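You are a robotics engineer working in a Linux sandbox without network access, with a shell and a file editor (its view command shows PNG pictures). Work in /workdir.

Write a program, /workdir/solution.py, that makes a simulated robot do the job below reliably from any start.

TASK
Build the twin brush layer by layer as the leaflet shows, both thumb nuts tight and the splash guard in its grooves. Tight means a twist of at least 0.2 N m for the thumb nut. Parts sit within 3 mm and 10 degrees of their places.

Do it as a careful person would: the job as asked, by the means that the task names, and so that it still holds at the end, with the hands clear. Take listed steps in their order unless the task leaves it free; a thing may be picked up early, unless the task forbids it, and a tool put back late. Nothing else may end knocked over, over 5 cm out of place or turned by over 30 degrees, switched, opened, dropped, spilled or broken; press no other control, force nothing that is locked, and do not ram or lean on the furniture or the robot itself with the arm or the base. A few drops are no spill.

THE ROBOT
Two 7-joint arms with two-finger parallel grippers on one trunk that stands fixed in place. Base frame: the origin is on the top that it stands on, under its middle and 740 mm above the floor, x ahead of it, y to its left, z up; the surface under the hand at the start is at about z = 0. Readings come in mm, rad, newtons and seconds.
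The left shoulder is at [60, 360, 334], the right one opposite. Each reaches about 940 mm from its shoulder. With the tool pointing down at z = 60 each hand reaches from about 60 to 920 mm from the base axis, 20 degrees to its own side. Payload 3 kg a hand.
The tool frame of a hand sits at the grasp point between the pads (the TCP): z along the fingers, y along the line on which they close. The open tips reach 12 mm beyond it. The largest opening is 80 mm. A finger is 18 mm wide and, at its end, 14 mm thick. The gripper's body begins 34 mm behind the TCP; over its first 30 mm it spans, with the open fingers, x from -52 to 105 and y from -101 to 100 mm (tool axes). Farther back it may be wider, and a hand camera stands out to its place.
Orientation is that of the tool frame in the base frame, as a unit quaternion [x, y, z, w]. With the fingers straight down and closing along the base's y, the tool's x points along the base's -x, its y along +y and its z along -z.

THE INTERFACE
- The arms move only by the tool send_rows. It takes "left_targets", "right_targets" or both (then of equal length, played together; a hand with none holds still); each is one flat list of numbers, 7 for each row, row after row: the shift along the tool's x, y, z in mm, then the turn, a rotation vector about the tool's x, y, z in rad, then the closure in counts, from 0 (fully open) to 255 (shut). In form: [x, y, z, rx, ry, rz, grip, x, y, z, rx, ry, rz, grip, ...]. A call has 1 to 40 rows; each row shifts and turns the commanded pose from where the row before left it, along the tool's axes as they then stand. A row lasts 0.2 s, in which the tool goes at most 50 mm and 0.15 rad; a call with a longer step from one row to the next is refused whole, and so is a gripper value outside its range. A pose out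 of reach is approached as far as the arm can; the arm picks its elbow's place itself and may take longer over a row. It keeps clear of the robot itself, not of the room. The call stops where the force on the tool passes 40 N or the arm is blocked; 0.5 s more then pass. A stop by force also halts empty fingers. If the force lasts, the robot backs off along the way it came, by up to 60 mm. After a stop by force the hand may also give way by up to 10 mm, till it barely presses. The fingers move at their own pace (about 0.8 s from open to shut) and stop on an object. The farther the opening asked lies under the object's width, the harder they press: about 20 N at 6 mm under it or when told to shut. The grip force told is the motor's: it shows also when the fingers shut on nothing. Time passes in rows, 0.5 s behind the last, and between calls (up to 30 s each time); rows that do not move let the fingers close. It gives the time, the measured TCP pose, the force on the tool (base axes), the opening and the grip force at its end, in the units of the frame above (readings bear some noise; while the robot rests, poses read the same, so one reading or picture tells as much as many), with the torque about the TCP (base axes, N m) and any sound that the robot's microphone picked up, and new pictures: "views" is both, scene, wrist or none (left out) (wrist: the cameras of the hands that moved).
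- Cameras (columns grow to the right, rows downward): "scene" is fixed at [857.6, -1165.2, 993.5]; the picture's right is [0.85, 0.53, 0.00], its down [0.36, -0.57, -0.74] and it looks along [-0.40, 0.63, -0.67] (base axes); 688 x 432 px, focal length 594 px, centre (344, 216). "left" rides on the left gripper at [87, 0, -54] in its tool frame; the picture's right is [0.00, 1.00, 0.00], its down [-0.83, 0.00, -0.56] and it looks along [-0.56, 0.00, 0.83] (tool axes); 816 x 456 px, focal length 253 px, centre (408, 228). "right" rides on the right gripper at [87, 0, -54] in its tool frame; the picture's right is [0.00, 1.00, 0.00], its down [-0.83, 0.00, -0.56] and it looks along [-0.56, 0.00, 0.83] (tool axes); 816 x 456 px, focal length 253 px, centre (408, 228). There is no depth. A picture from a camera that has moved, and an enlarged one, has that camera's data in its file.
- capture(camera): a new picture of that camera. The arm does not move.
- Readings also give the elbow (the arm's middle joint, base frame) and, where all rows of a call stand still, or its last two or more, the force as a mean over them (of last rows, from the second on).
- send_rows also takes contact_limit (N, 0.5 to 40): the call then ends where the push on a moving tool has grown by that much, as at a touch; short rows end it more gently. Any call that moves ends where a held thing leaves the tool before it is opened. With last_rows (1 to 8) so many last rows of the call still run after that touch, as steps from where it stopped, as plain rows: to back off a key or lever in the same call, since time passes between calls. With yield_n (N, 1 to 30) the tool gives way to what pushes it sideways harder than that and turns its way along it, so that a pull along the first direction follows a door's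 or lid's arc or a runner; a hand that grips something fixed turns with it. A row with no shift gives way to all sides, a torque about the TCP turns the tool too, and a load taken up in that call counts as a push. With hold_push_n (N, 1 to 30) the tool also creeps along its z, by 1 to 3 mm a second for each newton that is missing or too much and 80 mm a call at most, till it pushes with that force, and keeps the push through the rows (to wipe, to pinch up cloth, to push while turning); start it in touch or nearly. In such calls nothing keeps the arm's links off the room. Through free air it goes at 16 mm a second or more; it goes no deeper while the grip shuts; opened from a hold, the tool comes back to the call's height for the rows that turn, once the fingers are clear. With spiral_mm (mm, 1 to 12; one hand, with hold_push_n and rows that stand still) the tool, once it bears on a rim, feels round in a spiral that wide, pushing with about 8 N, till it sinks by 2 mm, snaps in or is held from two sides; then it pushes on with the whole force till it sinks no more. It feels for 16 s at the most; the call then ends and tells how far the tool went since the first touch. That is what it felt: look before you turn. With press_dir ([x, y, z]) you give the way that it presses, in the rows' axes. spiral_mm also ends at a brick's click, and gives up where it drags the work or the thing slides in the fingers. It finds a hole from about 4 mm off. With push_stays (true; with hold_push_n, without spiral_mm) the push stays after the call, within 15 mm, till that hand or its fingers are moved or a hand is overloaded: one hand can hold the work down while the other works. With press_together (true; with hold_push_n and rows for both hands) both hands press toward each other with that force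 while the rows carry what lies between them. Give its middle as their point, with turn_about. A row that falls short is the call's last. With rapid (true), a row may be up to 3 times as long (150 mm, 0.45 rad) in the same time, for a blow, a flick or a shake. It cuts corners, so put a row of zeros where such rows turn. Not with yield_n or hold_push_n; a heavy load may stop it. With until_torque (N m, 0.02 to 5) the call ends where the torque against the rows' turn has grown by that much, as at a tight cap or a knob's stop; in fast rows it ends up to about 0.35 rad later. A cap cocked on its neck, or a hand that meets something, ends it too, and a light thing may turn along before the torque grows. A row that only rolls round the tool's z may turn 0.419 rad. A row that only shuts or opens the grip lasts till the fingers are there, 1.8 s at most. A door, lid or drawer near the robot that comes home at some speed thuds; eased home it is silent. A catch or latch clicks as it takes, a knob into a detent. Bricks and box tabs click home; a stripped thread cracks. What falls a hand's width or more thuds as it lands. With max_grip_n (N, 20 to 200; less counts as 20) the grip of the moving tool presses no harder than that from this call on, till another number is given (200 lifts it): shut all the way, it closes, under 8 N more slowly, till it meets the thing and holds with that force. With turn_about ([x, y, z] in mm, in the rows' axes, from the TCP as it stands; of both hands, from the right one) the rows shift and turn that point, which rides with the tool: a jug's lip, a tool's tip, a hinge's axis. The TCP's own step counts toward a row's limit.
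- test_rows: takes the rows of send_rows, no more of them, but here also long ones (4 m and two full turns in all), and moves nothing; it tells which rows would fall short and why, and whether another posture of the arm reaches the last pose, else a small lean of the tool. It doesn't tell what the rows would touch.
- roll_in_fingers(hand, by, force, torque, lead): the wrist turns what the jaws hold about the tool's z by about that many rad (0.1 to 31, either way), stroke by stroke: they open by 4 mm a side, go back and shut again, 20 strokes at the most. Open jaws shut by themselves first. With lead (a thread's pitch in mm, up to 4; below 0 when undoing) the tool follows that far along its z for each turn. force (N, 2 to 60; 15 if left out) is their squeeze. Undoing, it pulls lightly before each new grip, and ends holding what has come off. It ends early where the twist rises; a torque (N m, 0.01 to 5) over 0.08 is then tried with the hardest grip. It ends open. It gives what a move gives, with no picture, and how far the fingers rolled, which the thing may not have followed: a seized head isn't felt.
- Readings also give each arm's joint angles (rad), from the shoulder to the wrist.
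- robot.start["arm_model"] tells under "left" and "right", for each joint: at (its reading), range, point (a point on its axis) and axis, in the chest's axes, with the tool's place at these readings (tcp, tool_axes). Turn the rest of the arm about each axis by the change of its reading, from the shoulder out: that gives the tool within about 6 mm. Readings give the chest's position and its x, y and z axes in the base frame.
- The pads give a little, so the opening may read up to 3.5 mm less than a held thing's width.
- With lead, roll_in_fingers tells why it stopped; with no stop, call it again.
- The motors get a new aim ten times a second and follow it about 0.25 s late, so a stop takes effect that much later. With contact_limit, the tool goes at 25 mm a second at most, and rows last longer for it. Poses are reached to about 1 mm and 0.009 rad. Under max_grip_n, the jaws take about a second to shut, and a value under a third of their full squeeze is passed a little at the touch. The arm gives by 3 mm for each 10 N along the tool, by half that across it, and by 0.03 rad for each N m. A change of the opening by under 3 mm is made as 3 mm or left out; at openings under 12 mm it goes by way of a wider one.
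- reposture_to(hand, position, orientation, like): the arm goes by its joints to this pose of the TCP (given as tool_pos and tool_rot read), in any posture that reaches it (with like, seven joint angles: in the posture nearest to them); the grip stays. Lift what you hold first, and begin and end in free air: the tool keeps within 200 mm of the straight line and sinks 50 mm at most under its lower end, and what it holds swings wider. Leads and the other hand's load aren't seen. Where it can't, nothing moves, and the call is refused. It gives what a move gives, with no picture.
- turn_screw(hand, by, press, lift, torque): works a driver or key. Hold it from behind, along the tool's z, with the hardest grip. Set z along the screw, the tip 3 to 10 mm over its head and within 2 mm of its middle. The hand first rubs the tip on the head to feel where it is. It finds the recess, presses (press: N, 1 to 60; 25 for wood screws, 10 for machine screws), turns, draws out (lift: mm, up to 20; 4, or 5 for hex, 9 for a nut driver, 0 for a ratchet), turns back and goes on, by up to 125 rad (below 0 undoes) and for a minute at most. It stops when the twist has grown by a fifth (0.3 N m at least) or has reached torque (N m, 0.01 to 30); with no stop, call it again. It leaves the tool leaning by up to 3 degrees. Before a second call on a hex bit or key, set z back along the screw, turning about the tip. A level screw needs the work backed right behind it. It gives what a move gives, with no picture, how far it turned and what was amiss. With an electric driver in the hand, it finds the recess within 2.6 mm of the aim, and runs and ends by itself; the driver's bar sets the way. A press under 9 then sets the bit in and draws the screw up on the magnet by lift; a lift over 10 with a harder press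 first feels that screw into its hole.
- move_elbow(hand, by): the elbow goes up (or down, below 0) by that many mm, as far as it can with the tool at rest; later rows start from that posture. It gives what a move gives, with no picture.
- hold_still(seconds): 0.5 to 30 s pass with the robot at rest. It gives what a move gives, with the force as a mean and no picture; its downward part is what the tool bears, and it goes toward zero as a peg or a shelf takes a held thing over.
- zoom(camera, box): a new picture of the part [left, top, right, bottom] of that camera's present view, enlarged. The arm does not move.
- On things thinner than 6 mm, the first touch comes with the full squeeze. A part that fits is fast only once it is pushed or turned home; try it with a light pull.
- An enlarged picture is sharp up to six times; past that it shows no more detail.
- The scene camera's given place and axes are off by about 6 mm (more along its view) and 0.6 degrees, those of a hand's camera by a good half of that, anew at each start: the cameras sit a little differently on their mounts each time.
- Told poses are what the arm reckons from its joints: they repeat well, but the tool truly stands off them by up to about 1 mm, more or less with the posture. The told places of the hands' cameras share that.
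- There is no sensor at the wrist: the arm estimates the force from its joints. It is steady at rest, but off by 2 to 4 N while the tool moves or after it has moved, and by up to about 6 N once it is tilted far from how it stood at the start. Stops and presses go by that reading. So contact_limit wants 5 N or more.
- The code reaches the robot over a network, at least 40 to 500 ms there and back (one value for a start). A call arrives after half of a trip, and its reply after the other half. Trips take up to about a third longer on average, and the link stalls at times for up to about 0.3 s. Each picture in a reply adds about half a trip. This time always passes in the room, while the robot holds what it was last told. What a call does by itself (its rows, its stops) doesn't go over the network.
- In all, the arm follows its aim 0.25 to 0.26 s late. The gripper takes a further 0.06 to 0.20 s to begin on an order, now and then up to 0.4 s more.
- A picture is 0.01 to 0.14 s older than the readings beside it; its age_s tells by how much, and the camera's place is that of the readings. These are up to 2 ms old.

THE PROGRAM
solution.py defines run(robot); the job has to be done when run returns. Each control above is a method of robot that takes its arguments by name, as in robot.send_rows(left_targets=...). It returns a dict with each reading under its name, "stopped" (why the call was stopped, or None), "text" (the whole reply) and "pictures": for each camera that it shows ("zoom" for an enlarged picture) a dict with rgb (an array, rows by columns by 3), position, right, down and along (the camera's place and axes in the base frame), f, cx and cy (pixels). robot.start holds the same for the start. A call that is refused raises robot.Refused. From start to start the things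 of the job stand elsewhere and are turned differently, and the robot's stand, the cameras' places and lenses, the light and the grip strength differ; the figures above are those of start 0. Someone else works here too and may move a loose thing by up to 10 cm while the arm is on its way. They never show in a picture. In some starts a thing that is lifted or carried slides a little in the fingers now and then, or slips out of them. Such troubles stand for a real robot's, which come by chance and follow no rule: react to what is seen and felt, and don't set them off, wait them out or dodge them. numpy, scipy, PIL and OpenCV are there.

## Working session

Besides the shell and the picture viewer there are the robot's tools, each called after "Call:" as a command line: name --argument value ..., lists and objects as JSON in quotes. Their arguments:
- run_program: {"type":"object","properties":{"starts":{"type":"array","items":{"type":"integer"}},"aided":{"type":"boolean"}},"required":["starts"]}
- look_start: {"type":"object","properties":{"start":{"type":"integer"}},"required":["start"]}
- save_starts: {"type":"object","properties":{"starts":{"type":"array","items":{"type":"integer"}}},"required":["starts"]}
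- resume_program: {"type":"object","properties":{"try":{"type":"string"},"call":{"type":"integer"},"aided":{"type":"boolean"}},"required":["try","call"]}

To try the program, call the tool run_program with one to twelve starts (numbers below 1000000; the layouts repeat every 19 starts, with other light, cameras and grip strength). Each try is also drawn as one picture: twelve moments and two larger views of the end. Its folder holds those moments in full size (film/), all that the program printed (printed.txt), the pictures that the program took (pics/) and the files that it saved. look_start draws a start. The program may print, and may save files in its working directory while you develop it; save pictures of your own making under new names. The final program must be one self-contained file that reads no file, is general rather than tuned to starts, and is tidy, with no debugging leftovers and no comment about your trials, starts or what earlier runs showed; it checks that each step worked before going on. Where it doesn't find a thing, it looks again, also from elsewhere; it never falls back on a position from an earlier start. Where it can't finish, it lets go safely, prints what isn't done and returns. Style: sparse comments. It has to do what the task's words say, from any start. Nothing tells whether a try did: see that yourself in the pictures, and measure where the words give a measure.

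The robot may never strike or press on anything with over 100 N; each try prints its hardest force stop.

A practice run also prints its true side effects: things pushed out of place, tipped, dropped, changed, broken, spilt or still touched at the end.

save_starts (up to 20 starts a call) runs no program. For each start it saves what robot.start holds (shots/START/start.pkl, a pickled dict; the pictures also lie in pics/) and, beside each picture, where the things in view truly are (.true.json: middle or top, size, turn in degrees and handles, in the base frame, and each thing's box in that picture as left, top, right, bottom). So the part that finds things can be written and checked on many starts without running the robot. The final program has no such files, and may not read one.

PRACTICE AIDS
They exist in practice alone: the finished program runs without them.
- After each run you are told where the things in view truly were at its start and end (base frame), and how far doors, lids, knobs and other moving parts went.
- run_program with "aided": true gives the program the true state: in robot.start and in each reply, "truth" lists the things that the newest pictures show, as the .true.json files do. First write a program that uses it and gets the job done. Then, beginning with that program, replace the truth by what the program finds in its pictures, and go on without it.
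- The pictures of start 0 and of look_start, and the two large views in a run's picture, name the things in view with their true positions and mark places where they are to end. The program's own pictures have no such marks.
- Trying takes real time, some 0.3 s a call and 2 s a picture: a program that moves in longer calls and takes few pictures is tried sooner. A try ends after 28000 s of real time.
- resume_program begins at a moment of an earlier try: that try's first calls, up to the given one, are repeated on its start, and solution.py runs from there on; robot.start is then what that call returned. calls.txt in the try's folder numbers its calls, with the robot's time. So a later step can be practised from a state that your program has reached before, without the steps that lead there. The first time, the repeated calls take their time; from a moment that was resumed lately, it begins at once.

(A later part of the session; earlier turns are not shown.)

```bash
cd /workdir && cat src/i_job.py
```

```text
# ---------------------------------------------------------------- the job

class Job:
    # Where the hand looks over the board from: x, y, z and the camera's side, in the axes of the kit.
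    LOOKOUTS = ([(330, -40, 330, 180), (60, -60, 330, 180), (-60, -20, 330, 0), (-280, 150, 330, 0)],
                [(-330, 20, 300, 270), (-120, 130, 330, 270), (120, 60, 330, 270), (330, -120, 330, 270), (90, -160, 380, 330)])

    def __init__(self, robot):
        shared = {'readings': robot.start}
        self.robot, self.bench = robot, Bench(None, [], [], [])
        self.right, self.left = Arm(robot, 'right', shared), Arm(robot, 'left', shared)
        self.arm = self.right
        self.held = None  # its pose is in the tool's axes
        self.taken_from = None

    # ------------------------------------------------------------ getting about

    def over(self, x, y, z, yaw):
        return self.bench.base @ hand_pose((x, y, z), np.radians(yaw))

    @property
    def hub(self):
        place = apply(self.bench.base, (0, 0, TRAVEL_Z))
        return hand_pose(place, heading(place - self.arm.shoulder) + np.pi + self.arm.easy_roll)

    def route(self, goal, *then):
        """A clear way to the goal that the arm can follow and go on from, or None."""
        hand = Hand(self.arm.opening if self.held else self.arm.width, load=self.held)
        ways = itertools.islice(routes(self.arm, goal, hand, self.bench.obstacles(), self.hub), 3)
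        return next((way for way in ways if self.arm.reaches(*way, *then)), None)

    def follow(self, *goals, **options):
        arrived = self.arm.move(*goals, **options)
        if not arrived: log('NOT ARRIVED', [g[:3, 3].round().tolist() for g in goals], self.arm.pose[:3, 3], self.arm.shared['readings']['text'][:300])  # dev
        self.check_hold()
        if not arrived:
            raise Trouble(f'the {self.arm.name} arm did not get where it was sent')

    def travel(self, goal):
        way = self.route(goal)
        if way is None:
            raise Trouble(f'the {self.arm.name} arm found no clear way')
        self.follow(*way)

    def check_hold(self):
        if self.held and self.arm.opening < max(self.held.kind.width - 5, 0.4 * self.held.kind.width):
            name, self.held = self.held.kind.name, None
            raise Trouble(f'the {name} left the fingers')

    def rise(self):
        """Takes the hand up from wherever it stands."""
        arm = self.arm
        if arm.aim[2, 3] < 60:
            arm.move(backed(arm.aim, STAND_OFF), step=20)
        arm.move(raised_to(arm.aim, max(arm.aim[2, 3], TRAVEL_Z)), step=20)
        self.check_hold()

    def park(self, arm):
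        arm.go(raised_to(arm.aim, max(arm.aim[2, 3], 400)))
        spot = (280, 260, 420) if arm is self.left else (200, -760, 400)
        arm.go(hand_pose(spot, heading(spot - arm.shoulder) + np.pi))

    # ------------------------------------------------------------ looking

    def base_view(self):
        corners = [grid((-85, 85), (-55, 70), (20, 20), step=200), grid((-35, 35), (-8, 8), (150, 150), step=200)]
        return self.arm.zoom(apply(self.bench.base, np.vstack(corners)))

    def find_base(self):
        points = lattice((100, 900), (-800, 400), PLATE_Z, 4.0)
        for position, yaw in (((380, -330, 400), 200), ((330, -80, 400), 225), ((330, -560, 400), 160)):
            self.arm.go(hand_pose(position, np.radians(yaw)))
            plan = Plan(self.arm.look(), points)
            for spot in peaks(points, plan.likeness('base') * plan.steep, 0.15, 120)[:3]:
                view = self.arm.zoom(spot + grid((-110, 110), (-110, 110), (0, 100), step=300))
                guesses = [level(spot * (1, 1, 0), a) for a in np.radians(np.arange(0, 360, 3))]
                shifts = grid((-32, 32), (-32, 32), (0, 0), step=2.0)
                base, quality = best_fit([view], base_model, guesses, shifts, 6, 1.8, (0, 1, 2, 5))
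                if quality > 0.5:
                    self.bench.base = raised_to(base, 0.0)
                    return
        raise Trouble('the base was not found')

    def calibrate(self):
        """Looks at the base from three sides and works out how the camera really sits on the hand."""
        arm, base = self.arm, self.bench.base
        anchors = np.array([(x, y, z) for x in (-45, 45) for y, z in ((0, TIP_Z), (0, 70), (GROOVE_Y, POST_Z))])
        guesses = [base @ level((0, 0, z), a) for a in (-0.03, 0, 0.03) for z in (-6, 0, 6)]
        sights = []
        for roll in np.radians((110, 0, -110, -55, 55)) * np.sign(arm.easy_roll):
            way = self.route(raised_to(self.hub, 215) @ level((0, 0, 0), -roll))
            if way is None:
                continue
            self.follow(*way)
            view = self.base_view()
            T, quality = best_fit([view], self.bench.model, guesses,
                                  grid((-12, 12), (-12, 12), (0, 0), step=1.0), 3, 0.9)
            if quality > 0.45:
                sights.append((view.camera, apply(inverse(view.camera) @ T, anchors)))
            if len(sights) == 3:
                break
        else:
            raise Trouble('the base could not be measured')

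        def misses(x):
            rows = [x[:3] / (3, 3, 6), x[3:6] / 0.007]
            for camera, seen in sights:
                due = apply(inverse(camera @ pose(x[:3], x[3:6])) @ level((*x[6:8], 0), x[8]), anchors)
                rows.append((seen[:, :2] - due[:, :2] / due[:, 2:] * seen[:, 2:]).ravel() / 0.3)
            return np.concatenate(rows)

        x = least_squares(misses, np.r_[np.zeros(6), base[:2, 3], heading(base[:3, 0])], x_scale='jac').x
        arm.mount, self.bench.base = arm.mount @ pose(x[:3], x[3:6]), level((*x[6:8], 0), x[8])
        log('calibrated', x[:3], np.degrees(x[3:6]), x[6:8], np.degrees(x[8]))  # dev

    def measure_base(self):
        """Takes the base's place anew, from where the hand stands or else from where the posts show well."""
        for reach, turns in ((3, [0]), (12, np.radians(np.arange(-6, 7, 2)))):
            if reach > 3:
                self.travel(self.over(0, 45, 210, 0))
            guesses = [self.bench.base @ level((0, 0, 0), turn) for turn in turns]
            view = self.base_view()
            base, quality = best_fit([view], self.bench.model, guesses, grid((-reach, reach), (-reach, reach), (0, 0), step=0.8), free=(0, 1, 5))
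            log('base', reach, quality, (inverse(self.bench.base) @ base)[:2, 3], np.degrees(heading(base[:3, 0])))  # dev
            keep('base', [view], guess=self.bench.base, T=base, quality=quality, fitted=len(self.bench.fitted))  # dev
            if quality > 0.52 and apart(base, self.bench.base) < 1.2 * reach:
                self.bench.base = base
                return

    def survey(self, wanted):
        """Looks over the bench for the loose things, from more places if none of the wanted kind shows."""
        views = []
        for lookouts in self.LOOKOUTS:
            for lookout in lookouts:
                way = self.route(self.over(*lookout))
                if way:
                    self.follow(*way)
                    views.append(self.arm.look())
            keep('survey', views, base=self.bench.base, fitted=[(t.kind.name, t.pose) for t in self.bench.fitted])  # dev
            self.bench.loose = spot_things(views, self.bench)
            log('survey', [(t.kind.name[:3], *t.place.round().astype(int).tolist()) for t in self.bench.loose])  # dev
            if any(thing.kind is wanted for thing in self.bench.loose):
                return
        raise Trouble(f'no {wanted.name} was found')

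    def examine(self, thing, within):
        """Measures a loose thing from where the hand stands."""
        view = self.arm.zoom(apply(thing.pose, thing.kind.corners(within + 4)))
        T, quality = identify(view, thing, within, self.bench)
        keep('examine', [view], kind=thing.kind.name, guess=thing.pose, T=T, quality=quality)  # dev
        log('examine', thing.kind.name, quality, T[:3, 3], np.degrees(tilt_of(T)))  # dev
        if quality < 0.5:
            raise Trouble(f'the {thing.kind.name} is no longer where it was seen')
        thing.pose = T

    def in_hand(self, kind, H):
        """Where a thing is between the fingers, in the tool's axes, and how well it was seen."""
        arm = self.arm
        view = arm.zoom(apply(arm.pose @ H, kind.corners(20 if kind is GUARD else 6)))
        tool = arm.pose
        T = refine([view], kind.model, tool @ H)
        quality = support(view, kind.model, T)
        if quality < 0.6 or kind is GUARD:
            pitch_step, step, aside = (0.5, 0.6, 0) if kind is GUARD else (6, 1.0, 3)
            turns = [level((0, 0, 0), a) for a in ((0, -0.26, 0.26, 0.52) if kind.turns == 6 else (0,))]
            guesses = [tool @ pose(rotvec=(0, pitch, 0)) @ H @ turn for pitch in np.radians(np.arange(-24, 25, pitch_step)) for turn in turns]
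            shifts = grid((-8, 8), (-aside, aside), (-6, 9), step=step) @ tool[:3, :3].T
            T, quality = max((T, quality), best_fit([view], kind.model, guesses, shifts, 5), key=lambda fit: fit[1])
        keep('in_hand', [view], kind=kind.name, guess=tool @ H, T=T, quality=quality, tool=tool)  # dev
        seen = inverse(tool) @ T
        if not kind.turns:
            seen = pose(seen[:3, 3], swing(H[:3, 2], seen[:3, 2])) @ shifted(H, -H[:3, 3])
        log('in hand', kind.name, quality, seen[:3, 3], 'change', (seen - H)[:3, 3], np.degrees(rotvec_of(seen @ inverse(H))))  # dev
        return seen, quality

    def find_on_base(self, part, below, above):
        """Where a part is, in the axes of the kit, if it is on its seat or this far under or over it; else None."""
        kind, T = part.kind, self.bench.base @ part.pose
        corners = apply(T, kind.corners(5))
        view = self.arm.zoom(np.vstack([corners - below * UP, corners + above * UP]))
        guesses = [T @ level((0, 0, 0), yaw) for yaw in ((0, 0.26, -0.26, 0.52) if kind.turns == 6 else (0,))]
        shifts = grid((-1, 1), (-1, 1), (-below, above), step=0.7)
        found, quality = best_fit([view], kind.model, guesses, shifts, 2, free=(0, 1, 2, 5))
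        keep('on_base', [view], kind=kind.name, seat=T, T=found, quality=quality)  # dev
        log('on base', kind.name, quality, (found - T)[:3, 3])  # dev
        return inverse(self.bench.base) @ found if quality > 0.5 and gap(found[:3, 3], T[:3, 3]) < 3 else None

    def is_seated(self, part):
        """Looks whether the part sits in its place, if need be from several sides."""
        for roll in (None, -1.2, 1.2):
            if roll is not None:
                self.travel(self.hub @ level((0, 0, 0), roll))
            found = self.find_on_base(part, 8, 8)
            if found is not None and abs(found[2, 3] - part.pose[2, 3]) < 3:
                return True
        return False

    # ------------------------------------------------------------ taking and putting down

    def plan_grasp(self, thing):
        """The best grasp that the arm can reach and the way to its stand-off, or None."""
        for grasp in grasps(self.arm, thing, self.bench)[:25]:
            self.arm.width = grasp.hand.opening
            way = self.route(backed(grasp.pose, STAND_OFF), grasp.pose)
            if way:
                return grasp, way
        return None

    def approach(self, thing, depth):
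        """Measures the thing from close by and moves aside what is in the way; gives the grasp and the way to it."""
        plan = self.plan_grasp(thing) or self.plan_grasp(Thing(thing.kind, shifted(thing.pose, 45 * UP)))
        for within in (16, 6, 6):
            if plan is None:
                break
            self.follow(*plan[1])
            self.examine(thing, within)
            plan = self.plan_grasp(thing)
            if plan and self.arm.turn_to(plan[0].pose) < 0.3 and len(plan[1]) == 1:
                break
        others = blockers(self.arm, thing, self.bench) if plan is None and depth else []
        for other in others:
            log('BLOCKER', other.kind.name, other.place)  # dev
            self.take(other, depth - 1)
            self.put_down()
        if others:
            return self.approach(thing, depth - 1)
        if plan is None:
            raise Trouble(f'the {thing.kind.name} cannot be gripped where it lies')
        return plan

    def take(self, thing, depth=2):
        """Picks the thing up and tells how it was gripped."""
        arm, kind = self.arm, thing.kind
        grasp, way = self.approach(thing, depth)
        log('grasp', grasp.pose[:3, 3], 'roll', np.degrees(arm.roll(grasp.pose)), 'tilt', 180 - np.degrees(tilt_of(grasp.pose)), 'rel', np.degrees(lean_of(inverse(grasp.pose) @ thing.pose)), 'fold', arm.fold(grasp.pose), 'room', grasp.hand.room(grasp.pose, self.bench.obstacles(thing)))  # dev
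        self.follow(*way, backed(grasp.pose, 38))
        if not arm.move(grasp.pose, step=6, contact_limit=8):
            log('STOPPED', (inverse(grasp.pose) @ arm.pose)[:3, 3], arm.read('ft_force'), arm.shared['readings']['stopped'])  # dev
            arm.go(backed(arm.aim, STAND_OFF))
            raise Trouble(f'the fingers met something on their way to the {kind.name}')
        H = inverse(arm.pose) @ thing.pose
        arm.grip(max(kind.width - 12, 0))
        self.bench.loose.remove(thing)
        self.taken_from = thing.pose
        self.held = Thing(kind, shifted(H, (0, -H[1, 3], 0)))
        log('gripped', arm.opening, arm.read('finger_force'))  # dev
        self.check_hold()
        self.follow(shifted(arm.aim, 12 * UP), backed(shifted(arm.aim, 12 * UP), STAND_OFF - 12), step=20)
        return grasp

    def fetch(self, kind):
        """Ends with a thing of this kind in the hand, held so that it can be fitted."""
        def ease(thing):
            worth = max((grasp.worth for grasp in grasps(self.arm, thing, self.bench)), default=-20)
            return worth - 10 * self.bench.failures_at(kind, thing.place)

        if not any(thing.kind is kind for thing in self.bench.loose):
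            self.survey(kind)
        thing = max((thing for thing in self.bench.loose if thing.kind is kind), key=ease)
        try:
            if kind is not GUARD and self.bench.failures_at(kind, thing.place) in (2, 4) and grasps(self.left, thing, self.bench):
                thing = self.hand_over(thing)
            final = self.take(thing).final
        except Trouble:
            self.bench.failures.append(thing)
            raise
        if not final:
            self.take(self.put_down())

    def hand_over(self, thing):
        """The left arm lays the thing where the right one can take it."""
        base = self.bench.base
        self.park(self.right)
        self.arm = self.left
        try:
            self.calibrate()
            self.take(thing)
            return self.put_down()
        finally:
            self.let_go()
            self.park(self.left)
            self.arm, self.bench.base = self.right, base

    def release(self):
        kind, self.held = self.held.kind, None
        self.arm.grip(min(kind.width + 10, FULL_OPENING))

    def laid_on(self, spot, yaw):
        """The hand's pose when the held thing touches down on this spot, as flat as the hand's body allows."""
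        H = self.held.pose
        T = hand_pose((0, 0, 0), yaw) @ pose(rotvec=(0, np.clip(lean_of(H), -0.35, 0.6), 0))
        lowest = apply(T @ H, self.held.kind.skin())[:, 2].min()
        return shifted(T, spot - (*(T @ H)[:2, 3], lowest))

    def plan_put_down(self):
        arm, kind = self.arm, self.held.kind
        hand, points = Hand(kind.width + 14, kind.width - 2, STAND_OFF), self.bench.obstacles()
        for spot in free_spots(self.bench, kind, self.right)[:20]:
            options = []
            for yaw in np.arange(0, 2 * np.pi, np.pi / 12):
                T = self.laid_on(spot, yaw)
                room = hand.room(T, points)
                if room > 1.5 and arm.suits(T) and arm.suits(shifted(T, 40 * UP)):
                    options.append((min(room, 4) - 0.25 * arm.turn_to(T) - 2 * arm.strain(T), yaw, T))
            for _, yaw, T in sorted(options, key=lambda option: -option[0])[:2]:
                way = self.route(shifted(T, 40 * UP), T)
                if way:
                    return spot, yaw, way
        raise Trouble(f'there is no place to put the {kind.name} down')

    def put_down(self):
        """Lays the held thing on a free spot and gives it as it lies there."""
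        arm, kind = self.arm, self.held.kind
        spot, yaw, way = self.plan_put_down()
        self.follow(*way)
        H, quality = self.in_hand(kind, self.held.pose)
        if quality > 0.6:
            self.held.pose = H
        goal = self.laid_on(spot, yaw)
        self.follow(shifted(goal, 20 * UP))
        arm.move(shifted(goal, -0.5 * UP), step=4, contact_limit=6)
        log('put down', spot, (arm.pose - goal)[:3, 3], arm.read('ft_force'))  # dev
        self.check_hold()
        lying = Thing(kind, level(spot + kind.half[2] * UP, heading((goal @ self.held.pose)[:3, 0])))
        self.release()
        self.bench.loose.append(lying)
        self.follow(backed(arm.aim, STAND_OFF))
        return lying

    def put_back(self):
        """Stands the held guard in its holder again."""
        home = self.taken_from
        self.travel(shifted(home, 40 * UP) @ inverse(self.held.pose))
        self.lower(inverse(self.bench.base) @ home, home[2, 3] + np.array([32, 26, 0]), 8)
        self.release()
        self.rise()

    def make_room(self):
        """Moves those things aside that the finished stacks would keep the hand from."""
        now, later = replace(self.bench, loose=[]), replace(self.bench, loose=[], fitted=PARTS[:2 * len(LAYERS)])
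        for thing in [thing for thing in self.bench.loose if gap(thing.place, now.base[:3, 3]) < 170]:
            if grasps(self.arm, thing, now) and not grasps(self.arm, thing, later):
                log('MAKE ROOM', thing.kind.name, thing.place)  # dev
                self.take(thing)
                self.put_down()

    # ------------------------------------------------------------ fitting

    def bring(self, seat, entry_z, highest):
        """Carries the held thing to the height entry_z over its seat; gives its pose for letting go, at most this high."""
        arm, kind, H = self.arm, self.held.kind, self.held.pose
        hand, points = Hand(kind.width + 10, kind.width - 2, 30), self.bench.obstacles()
        options = []
        for yaw in np.arange(0, 2 * np.pi, 2 * np.pi / (kind.turns or 12)):
            for z in np.arange(seat[2, 3], highest + 0.1, 2.0):
                target = raised_to(seat, z) @ level((0, 0, 0), yaw)
                T = self.tool_for(target)
                if T[2, 3] > 105 and arm.suits(T) and hand.room(T, points) > 0.55:
                    room = hand.room(shifted(T, 10 * UP), points)
                    options.append((min(room, 3) - 0.1 * z - 0.25 * arm.turn_to(T) - arm.strain(T), target, T))
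                    break
        for _, target, T in sorted(options, key=lambda option: -option[0]):
            way = self.route(self.tool_for(raised_to(target, entry_z)), T)
            if way:
                self.follow(*way)
                return target
        raise Trouble(f'the {kind.name} cannot be fitted as it is held')

    def tool_for(self, target):
        return self.bench.base @ target @ inverse(self.held.pose)

    def line_up(self, target):
        """Measures the held thing and brings it to the target, which is in the axes of the kit."""
        self.follow(self.tool_for(target), step=10)
        for _ in range(3):
            H, quality = self.in_hand(self.held.kind, self.held.pose)
            if quality < 0.45:
                raise Trouble(f'the {self.held.kind.name} does not sit well in the fingers')
            before, self.held.pose = self.held.pose, H
            if apart(before, H) < 5:
                return
            self.follow(shifted(self.arm.aim, 10 * UP), shifted(self.tool_for(target), 10 * UP), self.tool_for(target), step=10)

    def lower(self, target, heights, limit):
        """Lowers the held thing over the target through these heights, till it meets something; tells its height."""
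        self.arm.descend(self.tool_for(raised_to(target, 0.0)), heights, limit)
        self.check_hold()
        return (self.arm.pose @ self.held.pose)[2, 3]

    def stack(self, part):
        """Threads the held ring, spacer or bar onto the shafts and lets it slide home."""
        kind, seat_z = part.kind, part.pose[2, 3]
        entry_z, shoulder_z = TIP_Z + kind.half[2] + 12, SHOULDER_Z + kind.half[2]
        target = self.bring(part.pose, entry_z, max(seat_z, SHOULDER_Z + 1))
        heights = [z for z in (entry_z - 4, entry_z - 8, shoulder_z + 16, shoulder_z + 9, shoulder_z + 5) if z > target[2, 3] + 3]
        for attempt in range(4):
            self.line_up(raised_to(target, entry_z))
            if attempt:
                self.measure_base()
            z = self.lower(target, heights + [target[2, 3]], 10 + 3 * attempt)
            if z < max(shoulder_z - 4, seat_z + 2):
                self.release()
                return
        raise Trouble(f'the {kind.name} does not go onto the shaft')

    def screw_on(self, part):
        """Sets the held nut on the thread and turns it down till it is tight."""
        arm, seat, on_tip = self.arm, part.pose, TIP_Z + NUT.half[2]
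        target = self.bring(raised_to(seat, on_tip), on_tip + 14, on_tip)
        for _ in range(3):
            self.line_up(raised_to(target, on_tip + 14))
            if abs(self.held.pose[0, 3]) > 3 or abs(lean_of(self.held.pose)) > 0.07:
                raise Trouble('the thumb nut sits askew in the fingers')
            if self.lower(target, on_tip + np.array([10, 7, 4, 2, -6]), 5) < on_tip:
                break
            self.measure_base()
        else:
            raise Trouble('the thumb nut does not go onto the thread')
        self.held = None
        self.tighten(part)

    def regrip_nut(self, part):
        """Winds the wrist back and grips the nut on its thread anew; tells how far over its seat it stands."""
        arm = self.arm
        arm.grip(NUT.width + 12)
        arm.wind(-STROKE / 2)
        found = self.find_on_base(part, 3, 16)
        if found is None:
            raise Trouble('the thumb nut is not on its thread')
        goal = hand_pose(apply(self.bench.base, found[:3, 3]) + NUT.grip_z * UP, yaw_and_tilt(arm.aim)[0])
        for _ in range(2):
            arm.aim = arm.pose
            if apart(arm.aim, goal) > 0.8:
                arm.go(goal)
        arm.grip(0, max_grip_n=45)
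        log('regrip', (arm.pose - goal)[:3, 3], arm.read('joint angles'), arm.opening, arm.read('finger_force'), arm.read('ft_force'))  # dev
        return found[2, 3] - part.pose[2, 3]

    def tighten(self, part):
        """Turns the nut till it sinks no more and the pads slide on it, then feels whether it resists."""
        heights = []
        for _ in range(20):
            heights.append(self.regrip_nut(part))
            if len(heights) < 4 or heights[-1] > 2 or heights[-4] - heights[-1] > 1.3:
                self.arm.spin(STROKE, THREAD_LEAD * (heights[-1] > 1))
                log('stroke', self.arm.read('joint angles'), self.arm.read('ft_force'), self.arm.shared['readings']['stopped'])  # dev
            elif not self.arm.spin(STROKE, until_torque=NUT_TORQUE):
                log('tight', self.arm.read('joint angles'), self.arm.shared['readings']['stopped'])  # dev
                self.arm.grip(NUT.width + 12)
                return
        raise Trouble('the thumb nut does not get tight')

    def slot_in(self, part):
        """Sets one lower corner of the held guard into its groove, against the groove's end, then the other, and lowers it."""
        seat_z, on_posts = part.pose[2, 3], POST_Z + GUARD_HALF[2]
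        target = self.bring(part.pose, on_posts + 14, seat_z + 6)
        corner = pose(GUARD_HALF * (np.sign(self.held.pose[0, 0]), 0, -1))
        inward = -np.sign(corner[0, 3]) * target[:3, 0]

        def tipped(depth, inset, angle):
            T = shifted(raised_to(target, on_posts - depth), inset * inward)
            return T @ corner @ pose(rotvec=(0, angle * np.sign(corner[0, 3]), 0)) @ inverse(corner)

        for _ in range(4):
            self.line_up(shifted(raised_to(target, on_posts + 14), (0, 32, 0)))
            self.measure_base()
            self.follow(self.tool_for(tipped(-14, 2, 0.05)))
            start = tipped(3.5, 2, 0.05)
            if self.lower(start, start[2, 3] + np.array([11, 7, 0]), 5) < start[2, 3] + 1.5:
                self.arm.move(*(self.tool_for(T) for T in (tipped(3.5, -1, 0.05), tipped(3.5, -1, 0))), step=2, turn=0.01, contact_limit=6)
                log('levelled', (self.arm.pose - self.tool_for(tipped(3.5, -1, 0)))[:3, 3], self.arm.read('ft_force'))  # dev
                if self.lower(target, [on_posts - 8, target[2, 3]], 8) < target[2, 3] + 4:
                    self.release()
                    return
            self.follow(self.tool_for(raised_to(target, on_posts + 14)), step=10)
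        raise Trouble('the splash guard does not go into its grooves')

    # ------------------------------------------------------------ the whole

    def fit(self, part):
        self.fetch(part.kind)
        {NUT: self.screw_on, GUARD: self.slot_in}.get(part.kind, self.stack)(part)
        self.rise()
        if part.kind is NUT:
            self.arm.wind()
        self.arm.raise_elbow()
        if not self.is_seated(part):
            raise Trouble(f'the {part.kind.name} is not on its seat')
        self.bench.fitted.append(part)
        self.measure_base()

    def let_go(self):
        """Ends with an empty, open hand well over the bench."""
        if not self.held and self.arm.read('finger_force') > 8:
            self.arm.grip(self.arm.opening + 12)
        self.rise()
        if self.held:
            self.put_back() if self.held.kind is GUARD else self.put_down()
        self.arm.grip(FULL_OPENING)
        self.rise()

    def persist(self, step, wanted, tries=6):
        """Does a step; after any trouble it frees the hand and looks over the bench anew."""
        for attempt in range(tries):
            try:
                if attempt:
                    self.let_go()
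                    self.arm.wind()
                    self.survey(wanted)
                return step()
            except (Trouble, self.robot.Refused) as trouble:
                print(f'Trouble: {trouble}.')
                log('TROUBLE', trouble, self.arm.shared['readings']['time'])  # dev
        raise Trouble(f'the {wanted.name} could not be dealt with')

    def build(self):
        self.park(self.left)
        self.right.go(raised_to(self.right.aim, 400))
        self.find_base()
        self.calibrate()
        self.survey(BAR)
        self.persist(self.make_room, BAR)
        for part in PARTS:
            state(self, f'STEP {part.kind.name} {part.place}')  # dev
            self.persist(partial(self.fit, part), part.kind)

    def finish(self):
        try:
            self.let_go()
            self.arm.move(raised_to(self.arm.aim, 300))
        except (Trouble, self.robot.Refused) as trouble:
            print(f'Trouble: {trouble}.')
        left = [part.kind.name for part in PARTS[len(self.bench.fitted):]]
        print('Not fitted: ' + ', '.join(left) + '.' if left else 'The twin brush is built.')


def run(robot):
    robot = Counting(robot)  # dev
    job = Job(robot)
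    try:
        job.build()
    except (Trouble, robot.Refused) as trouble:
        print(f'Giving up: {trouble}.')
    finally:  # dev
        dump()  # dev
    job.finish()
```

```bash
cd /workdir && cat src/a_head.py src/a_const.py src/b_geom.py src/c_arm.py
```

```text
"""Builds the twin brush: seven layers on two hex shafts, bridge bar, two thumb nuts, splash guard.

Lengths are in mm, poses are 4x4 matrices in the robot's base frame.
"""
import itertools
from dataclasses import dataclass, replace
from functools import partial

import cv2
import numpy as np
from scipy.optimize import least_squares
from scipy.spatial import cKDTree
from scipy.spatial.transform import Rotation


UP = np.array([0.0, 0.0, 1.0])

FULL_OPENING = 80.0
WRIST_BACK, WRIST_ASIDE = 207.0, 88.0
TRAVEL_Z = 200.0
STAND_OFF = 70.0

# The kit, in the axes of its base: x from the left shaft to the right one, y towards the guard, z from the table.
SHAFT_X, PLATE_Z, SHOULDER_Z, TIP_Z = 26.0, 25.0, 117.8, 145.9
POST_Z, GROOVE_Y = 50.45, 50.3
BOARD_X, BOARD_Y, BOARD_Z = (-420.0, 420.0), (-150.0, 170.0), 9.0
LAYER = 14.0
BAR_HALF = np.array([42.0, 13.0, 4.5])
GUARD_HALF = np.array([65.5, 2.0, 50.0])
THREAD_LEAD = 1.25
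STROKE = 4.4
NUT_TORQUE = 0.2
# ---------------------------------------------------------------- geometry

def pose(position=(0, 0, 0), rotvec=(0, 0, 0)):
    T = np.eye(4)
    T[:3, :3] = Rotation.from_rotvec(np.array(rotvec, float)).as_matrix()
    T[:3, 3] = position
    return T


def level(position, yaw=0.0):
    return pose(position, (0, 0, yaw))


def shifted(T, by):
    return pose(by) @ T


def raised_to(T, z):
    return shifted(T, (0, 0, z - T[2, 3]))


def apply(T, points):
    return np.asarray(points, float) @ T[:3, :3].T + T[:3, 3]


def inverse(T):
    return np.linalg.inv(T)


def unit(v):
    return v / np.maximum(np.linalg.norm(v, axis=-1, keepdims=True), 1e-9)


def wrap(angle, period=2 * np.pi):
    return (angle + period / 2) % period - period / 2


def ramp(x, low, high):
    return np.clip((x - low) / (high - low), 0, 1)


def heading(v):
    return np.arctan2(v[1], v[0])


def gap(a, b):
    """Level distance between two points."""
    return float(np.hypot(a[0] - b[0], a[1] - b[1]))


def rotvec_of(T):
    return Rotation.from_matrix(T[:3, :3]).as_rotvec()


def apart(A, B):
    """About how far the hand's outer parts go between two poses."""
    return float(np.linalg.norm(A[:3, 3] - B[:3, 3]) + 50 * np.linalg.norm(A[:3, :3] - B[:3, :3]))


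def swing(a, b):
    """The shortest rotation vector from direction a to direction b."""
    axis = np.cross(a, b)
    return unit(axis) * np.arctan2(np.linalg.norm(axis), np.dot(a, b))


def tilt_of(T):
    return float(np.arccos(np.clip(T[2, 2], -1, 1)))


def lean_of(H):
    """How far the hand leans, camera side up, against the axis of a thing that has this pose in the tool's axes."""
    return float(np.arctan2(H[0, 2], -H[2, 2]))


def hand_pose(position, yaw, tilt=(0, 0, 0)):
    """Fingers down, the camera's side towards yaw, then tilted about the base axes."""
    return pose(position, tilt) @ level((0, 0, 0), yaw) @ pose(rotvec=(np.pi, 0, 0))


def yaw_and_tilt(T):
    tilt = swing(-UP, T[:3, 2])
    return heading(Rotation.from_rotvec(-tilt).apply(T[:3, 0].copy())), tilt


def grid(*spans, step):
    axes = [np.linspace(a, b, int(np.ceil((b - a) / step)) + 1) for a, b in spans]
    return np.stack(np.meshgrid(*axes, indexing='ij'), -1).reshape(-1, len(spans))


def ring_points(radius, z, count):
    a = np.arange(count) * 2 * np.pi / count
    return np.c_[radius * np.cos(a), radius * np.sin(a), np.full(count, z)]


def column(radius, bottom, top, step=5.0):
    count = int(max(8, 2 * np.pi * radius / step))
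    wall = [ring_points(radius, z, count) for (z,) in grid((bottom, top), step=step)]
    lid = [ring_points(r, top, count) for r in np.arange(0, radius, 7.0)]
    return np.vstack(wall + lid)


# ---------------------------------------------------------------- arms

class Trouble(Exception):
    """A step went wrong."""


class View:
    """A picture with the pose of the camera that took it."""

    def __init__(self, picture, camera):
        self.rgb, self.camera = np.asarray(picture['rgb']), camera
        self.f, self.centre = float(picture['f']), np.array([picture['cx'], picture['cy']], float) - 0.5
        self.size = np.array(self.rgb.shape[1::-1])

    @property
    def eye(self):
        return self.camera[:3, 3]

    def depth(self, points):
        return (np.asarray(points, float) - self.eye) @ self.camera[:3, 2]

    def project(self, points):
        q = (np.asarray(points, float) - self.eye) @ self.camera[:3, :3]
        return self.centre + self.f * q[..., :2] / np.maximum(q[..., 2:], 1e-3)

    def shows(self, points, border=2):
        px = self.project(points)
        return (self.depth(points) > 1) & np.all((px >= border) & (px < self.size - border), -1)


class Arm:
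    def __init__(self, robot, name, shared):
        self.robot, self.name, self.shared = robot, name, shared
        start = robot.start
        model = start['arm_model'][name]
        self.shoulder = np.add(start['chest position'], model['point'][0])
        self.wrist_middle = np.mean(model['range'][6])
        self.wrist_sense = np.sign(np.dot(model['axis'][6], model['tool_axes'][2]))
        self.easy_roll = -self.wrist_sense * self.wrist_middle
        self.aim = self.pose
        told = start['pictures'][name]
        axes = Rotation.from_matrix(np.c_[told['right'], told['down'], told['along']])
        self.mount = inverse(self.pose) @ pose(told['position'], axes.as_rotvec())
        self.width = FULL_OPENING

    def read(self, key):
        return np.array(self.shared['readings'][f'{self.name}_{key}'], float)

    @property
    def pose(self):
        T = pose(self.read('tool_pos'))
        T[:3, :3] = Rotation.from_quat(self.read('tool_rot')).as_matrix()
        return T

    @property
    def opening(self):
        return float(self.read('opening'))

    def roll(self, T):
        """The hand's turn away from the middle of the wrist's range."""
        return wrap(yaw_and_tilt(T)[0] - np.pi - heading(T[:3, 3] - self.shoulder) - self.easy_roll)

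    def wrist(self, T):
        """Where the forearm ends."""
        z = T[:3, 2]
        back = T[:3, 3] - WRIST_BACK * z
        inward = self.shoulder - back
        return back + WRIST_ASIDE * unit(inward - (inward @ z) * z)

    def fold(self, T):
        return float(np.linalg.norm(self.wrist(T) - self.shoulder))

    def suits(self, T):
        return abs(self.roll(T)) < 2.8 and 190 < self.fold(T) < 730

    def strain(self, T):
        """How near the pose brings the wrist or the elbow to its stop."""
        return ramp(abs(self.roll(T)), 2.2, 2.8) + ramp(self.fold(T), 250, 190) + ramp(self.fold(T), 670, 730)

    def turn_to(self, T):
        return np.hypot(self.roll(T) - self.roll(self.aim), np.linalg.norm(yaw_and_tilt(T)[1] - yaw_and_tilt(self.aim)[1]))

    def path(self, goals, step, turn, start=None):
        """Poses through the goals, rolling the way that stays within the wrist's range."""
        poses, here = [], self.aim if start is None else start
        for goal in goals:
            (yaw, tilt), (end_yaw, end_tilt) = yaw_and_tilt(here), yaw_and_tilt(goal)
            a, b = here[:3, 3], goal[:3, 3]
            by = self.roll(goal) - self.roll(here) + wrap(heading(b - self.shoulder) - heading(a - self.shoulder))
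            angle = np.hypot(by, np.linalg.norm(end_tilt - tilt))
            count = int(max(1, np.ceil(np.linalg.norm(b - a) / step), np.ceil(angle / turn)))
            for k in np.arange(1, count + 1) / count:
                poses.append(hand_pose(a + k * (b - a), yaw + k * by, tilt + k * (end_tilt - tilt)))
            here = goal
        return poses

    def rows(self, poses):
        grip = float(round(255 * (1 - np.clip(self.width / FULL_OPENING, 0, 1))))
        steps = [inverse(a) @ b for a, b in zip([self.aim] + poses, poses)]
        return {f'{self.name}_targets': [float(x) for s in steps for x in (*s[:3, 3], *rotvec_of(s), grip)]}

    def reaches(self, *goals):
        try:
            reply = self.robot.test_rows(**self.rows(self.path(goals, 400, 0.7)))
        except self.robot.Refused:
            return False
        return 'short' not in reply['text']

    def note(self, reply, aim=None):
        """Takes over the readings and keeps track of the commanded pose, which the arm follows within 1 mm."""
        self.shared['readings'] = reply
        miss = inverse(self.aim if aim is None else aim) @ self.pose
        off = max(np.linalg.norm(miss[:3, 3]), 100 * np.linalg.norm(rotvec_of(miss)))
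        if aim is None or reply['stopped'] or off > 3:
            self.aim = self.pose
        else:
            self.aim = aim @ pose(0.25 * miss[:3, 3], 0.25 * rotvec_of(miss))
        return not reply['stopped'] and off < 8

    def move(self, *goals, step=45.0, turn=0.13, **options):
        """True if the hand got there without a stop."""
        poses = self.path([goal for goal in goals for _ in range(2)], step, turn)[:-1]
        for k in range(0, len(poses), 40):
            part = poses[k:k + 40]
            if not self.note(self.robot.send_rows(**self.rows(part), **options), part[-1]):
                return False
        return True

    def go(self, *goals, **options):
        if not self.move(*goals, **options):
            raise Trouble(f'the {self.name} arm did not get where it was sent')

    def descend(self, goal, stages, limit):
        """Comes down gently in stages, each reckoned from where the hand really stands, which works off the joints' friction."""
        for above in stages:
            self.aim = self.pose
            arrived = self.move(shifted(goal, above * UP), step=4, contact_limit=limit)
            log('   stage', above, (self.pose - goal)[:3, 3], np.degrees(rotvec_of(self.pose @ inverse(goal))), self.read('ft_force'), arrived)  # dev
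            if not arrived:
                return False
        return True

    def grip(self, width, **options):
        self.width = width
        self.note(self.robot.send_rows(**self.rows([self.aim]), **options), self.aim)

    def spin(self, by, lead=0.0, turn=0.4, **options):
        """Rolls about the tool's z, following a thread of this lead. True if nothing stopped it."""
        angles = np.linspace(0, by, int(abs(by) / turn) + 2)[1:]
        poses = [self.aim @ level((0, 0, lead * angle / (2 * np.pi)), angle) for angle in angles]
        return self.note(self.robot.send_rows(**self.rows(poses), **options), poses[-1])

    def wind(self, to=0.0):
        """Rolls the wrist till it stands this far from the middle of its range."""
        self.spin(to + self.wrist_sense * (self.wrist_middle - self.read('joint angles')[6]))

    def raise_elbow(self):
        if abs(self.read('joint angles')[2]) > 0.7:
            try:
                self.note(self.robot.move_elbow(hand=self.name, by=200), self.aim)
            except self.robot.Refused:
                pass

    def view(self, picture):
        """The camera is placed by the tool's pose, so that what is seen and what is moved share one frame."""
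        return View(picture, self.pose @ self.mount)

    def look(self):
        return self.view(self.robot.capture(camera=self.name)['pictures'][self.name])

    def zoom(self, points):
        """An enlarged picture that holds these points."""
        whole = self.view(self.robot.start['pictures'][self.name])
        px = np.clip(whole.project(points), 0, whole.size)
        size = np.clip(np.max(np.ptp(px, axis=0) / whole.size), 1 / 6, 1) * whole.size
        corner = np.clip((px.min(0) + px.max(0) - size) / 2, 0, whole.size - size)
        box = [int(round(x)) for x in (*corner, *(corner + size))]
        picture = self.robot.zoom(camera=self.name, box=box)['pictures']['zoom']
        return self.view(picture)
```

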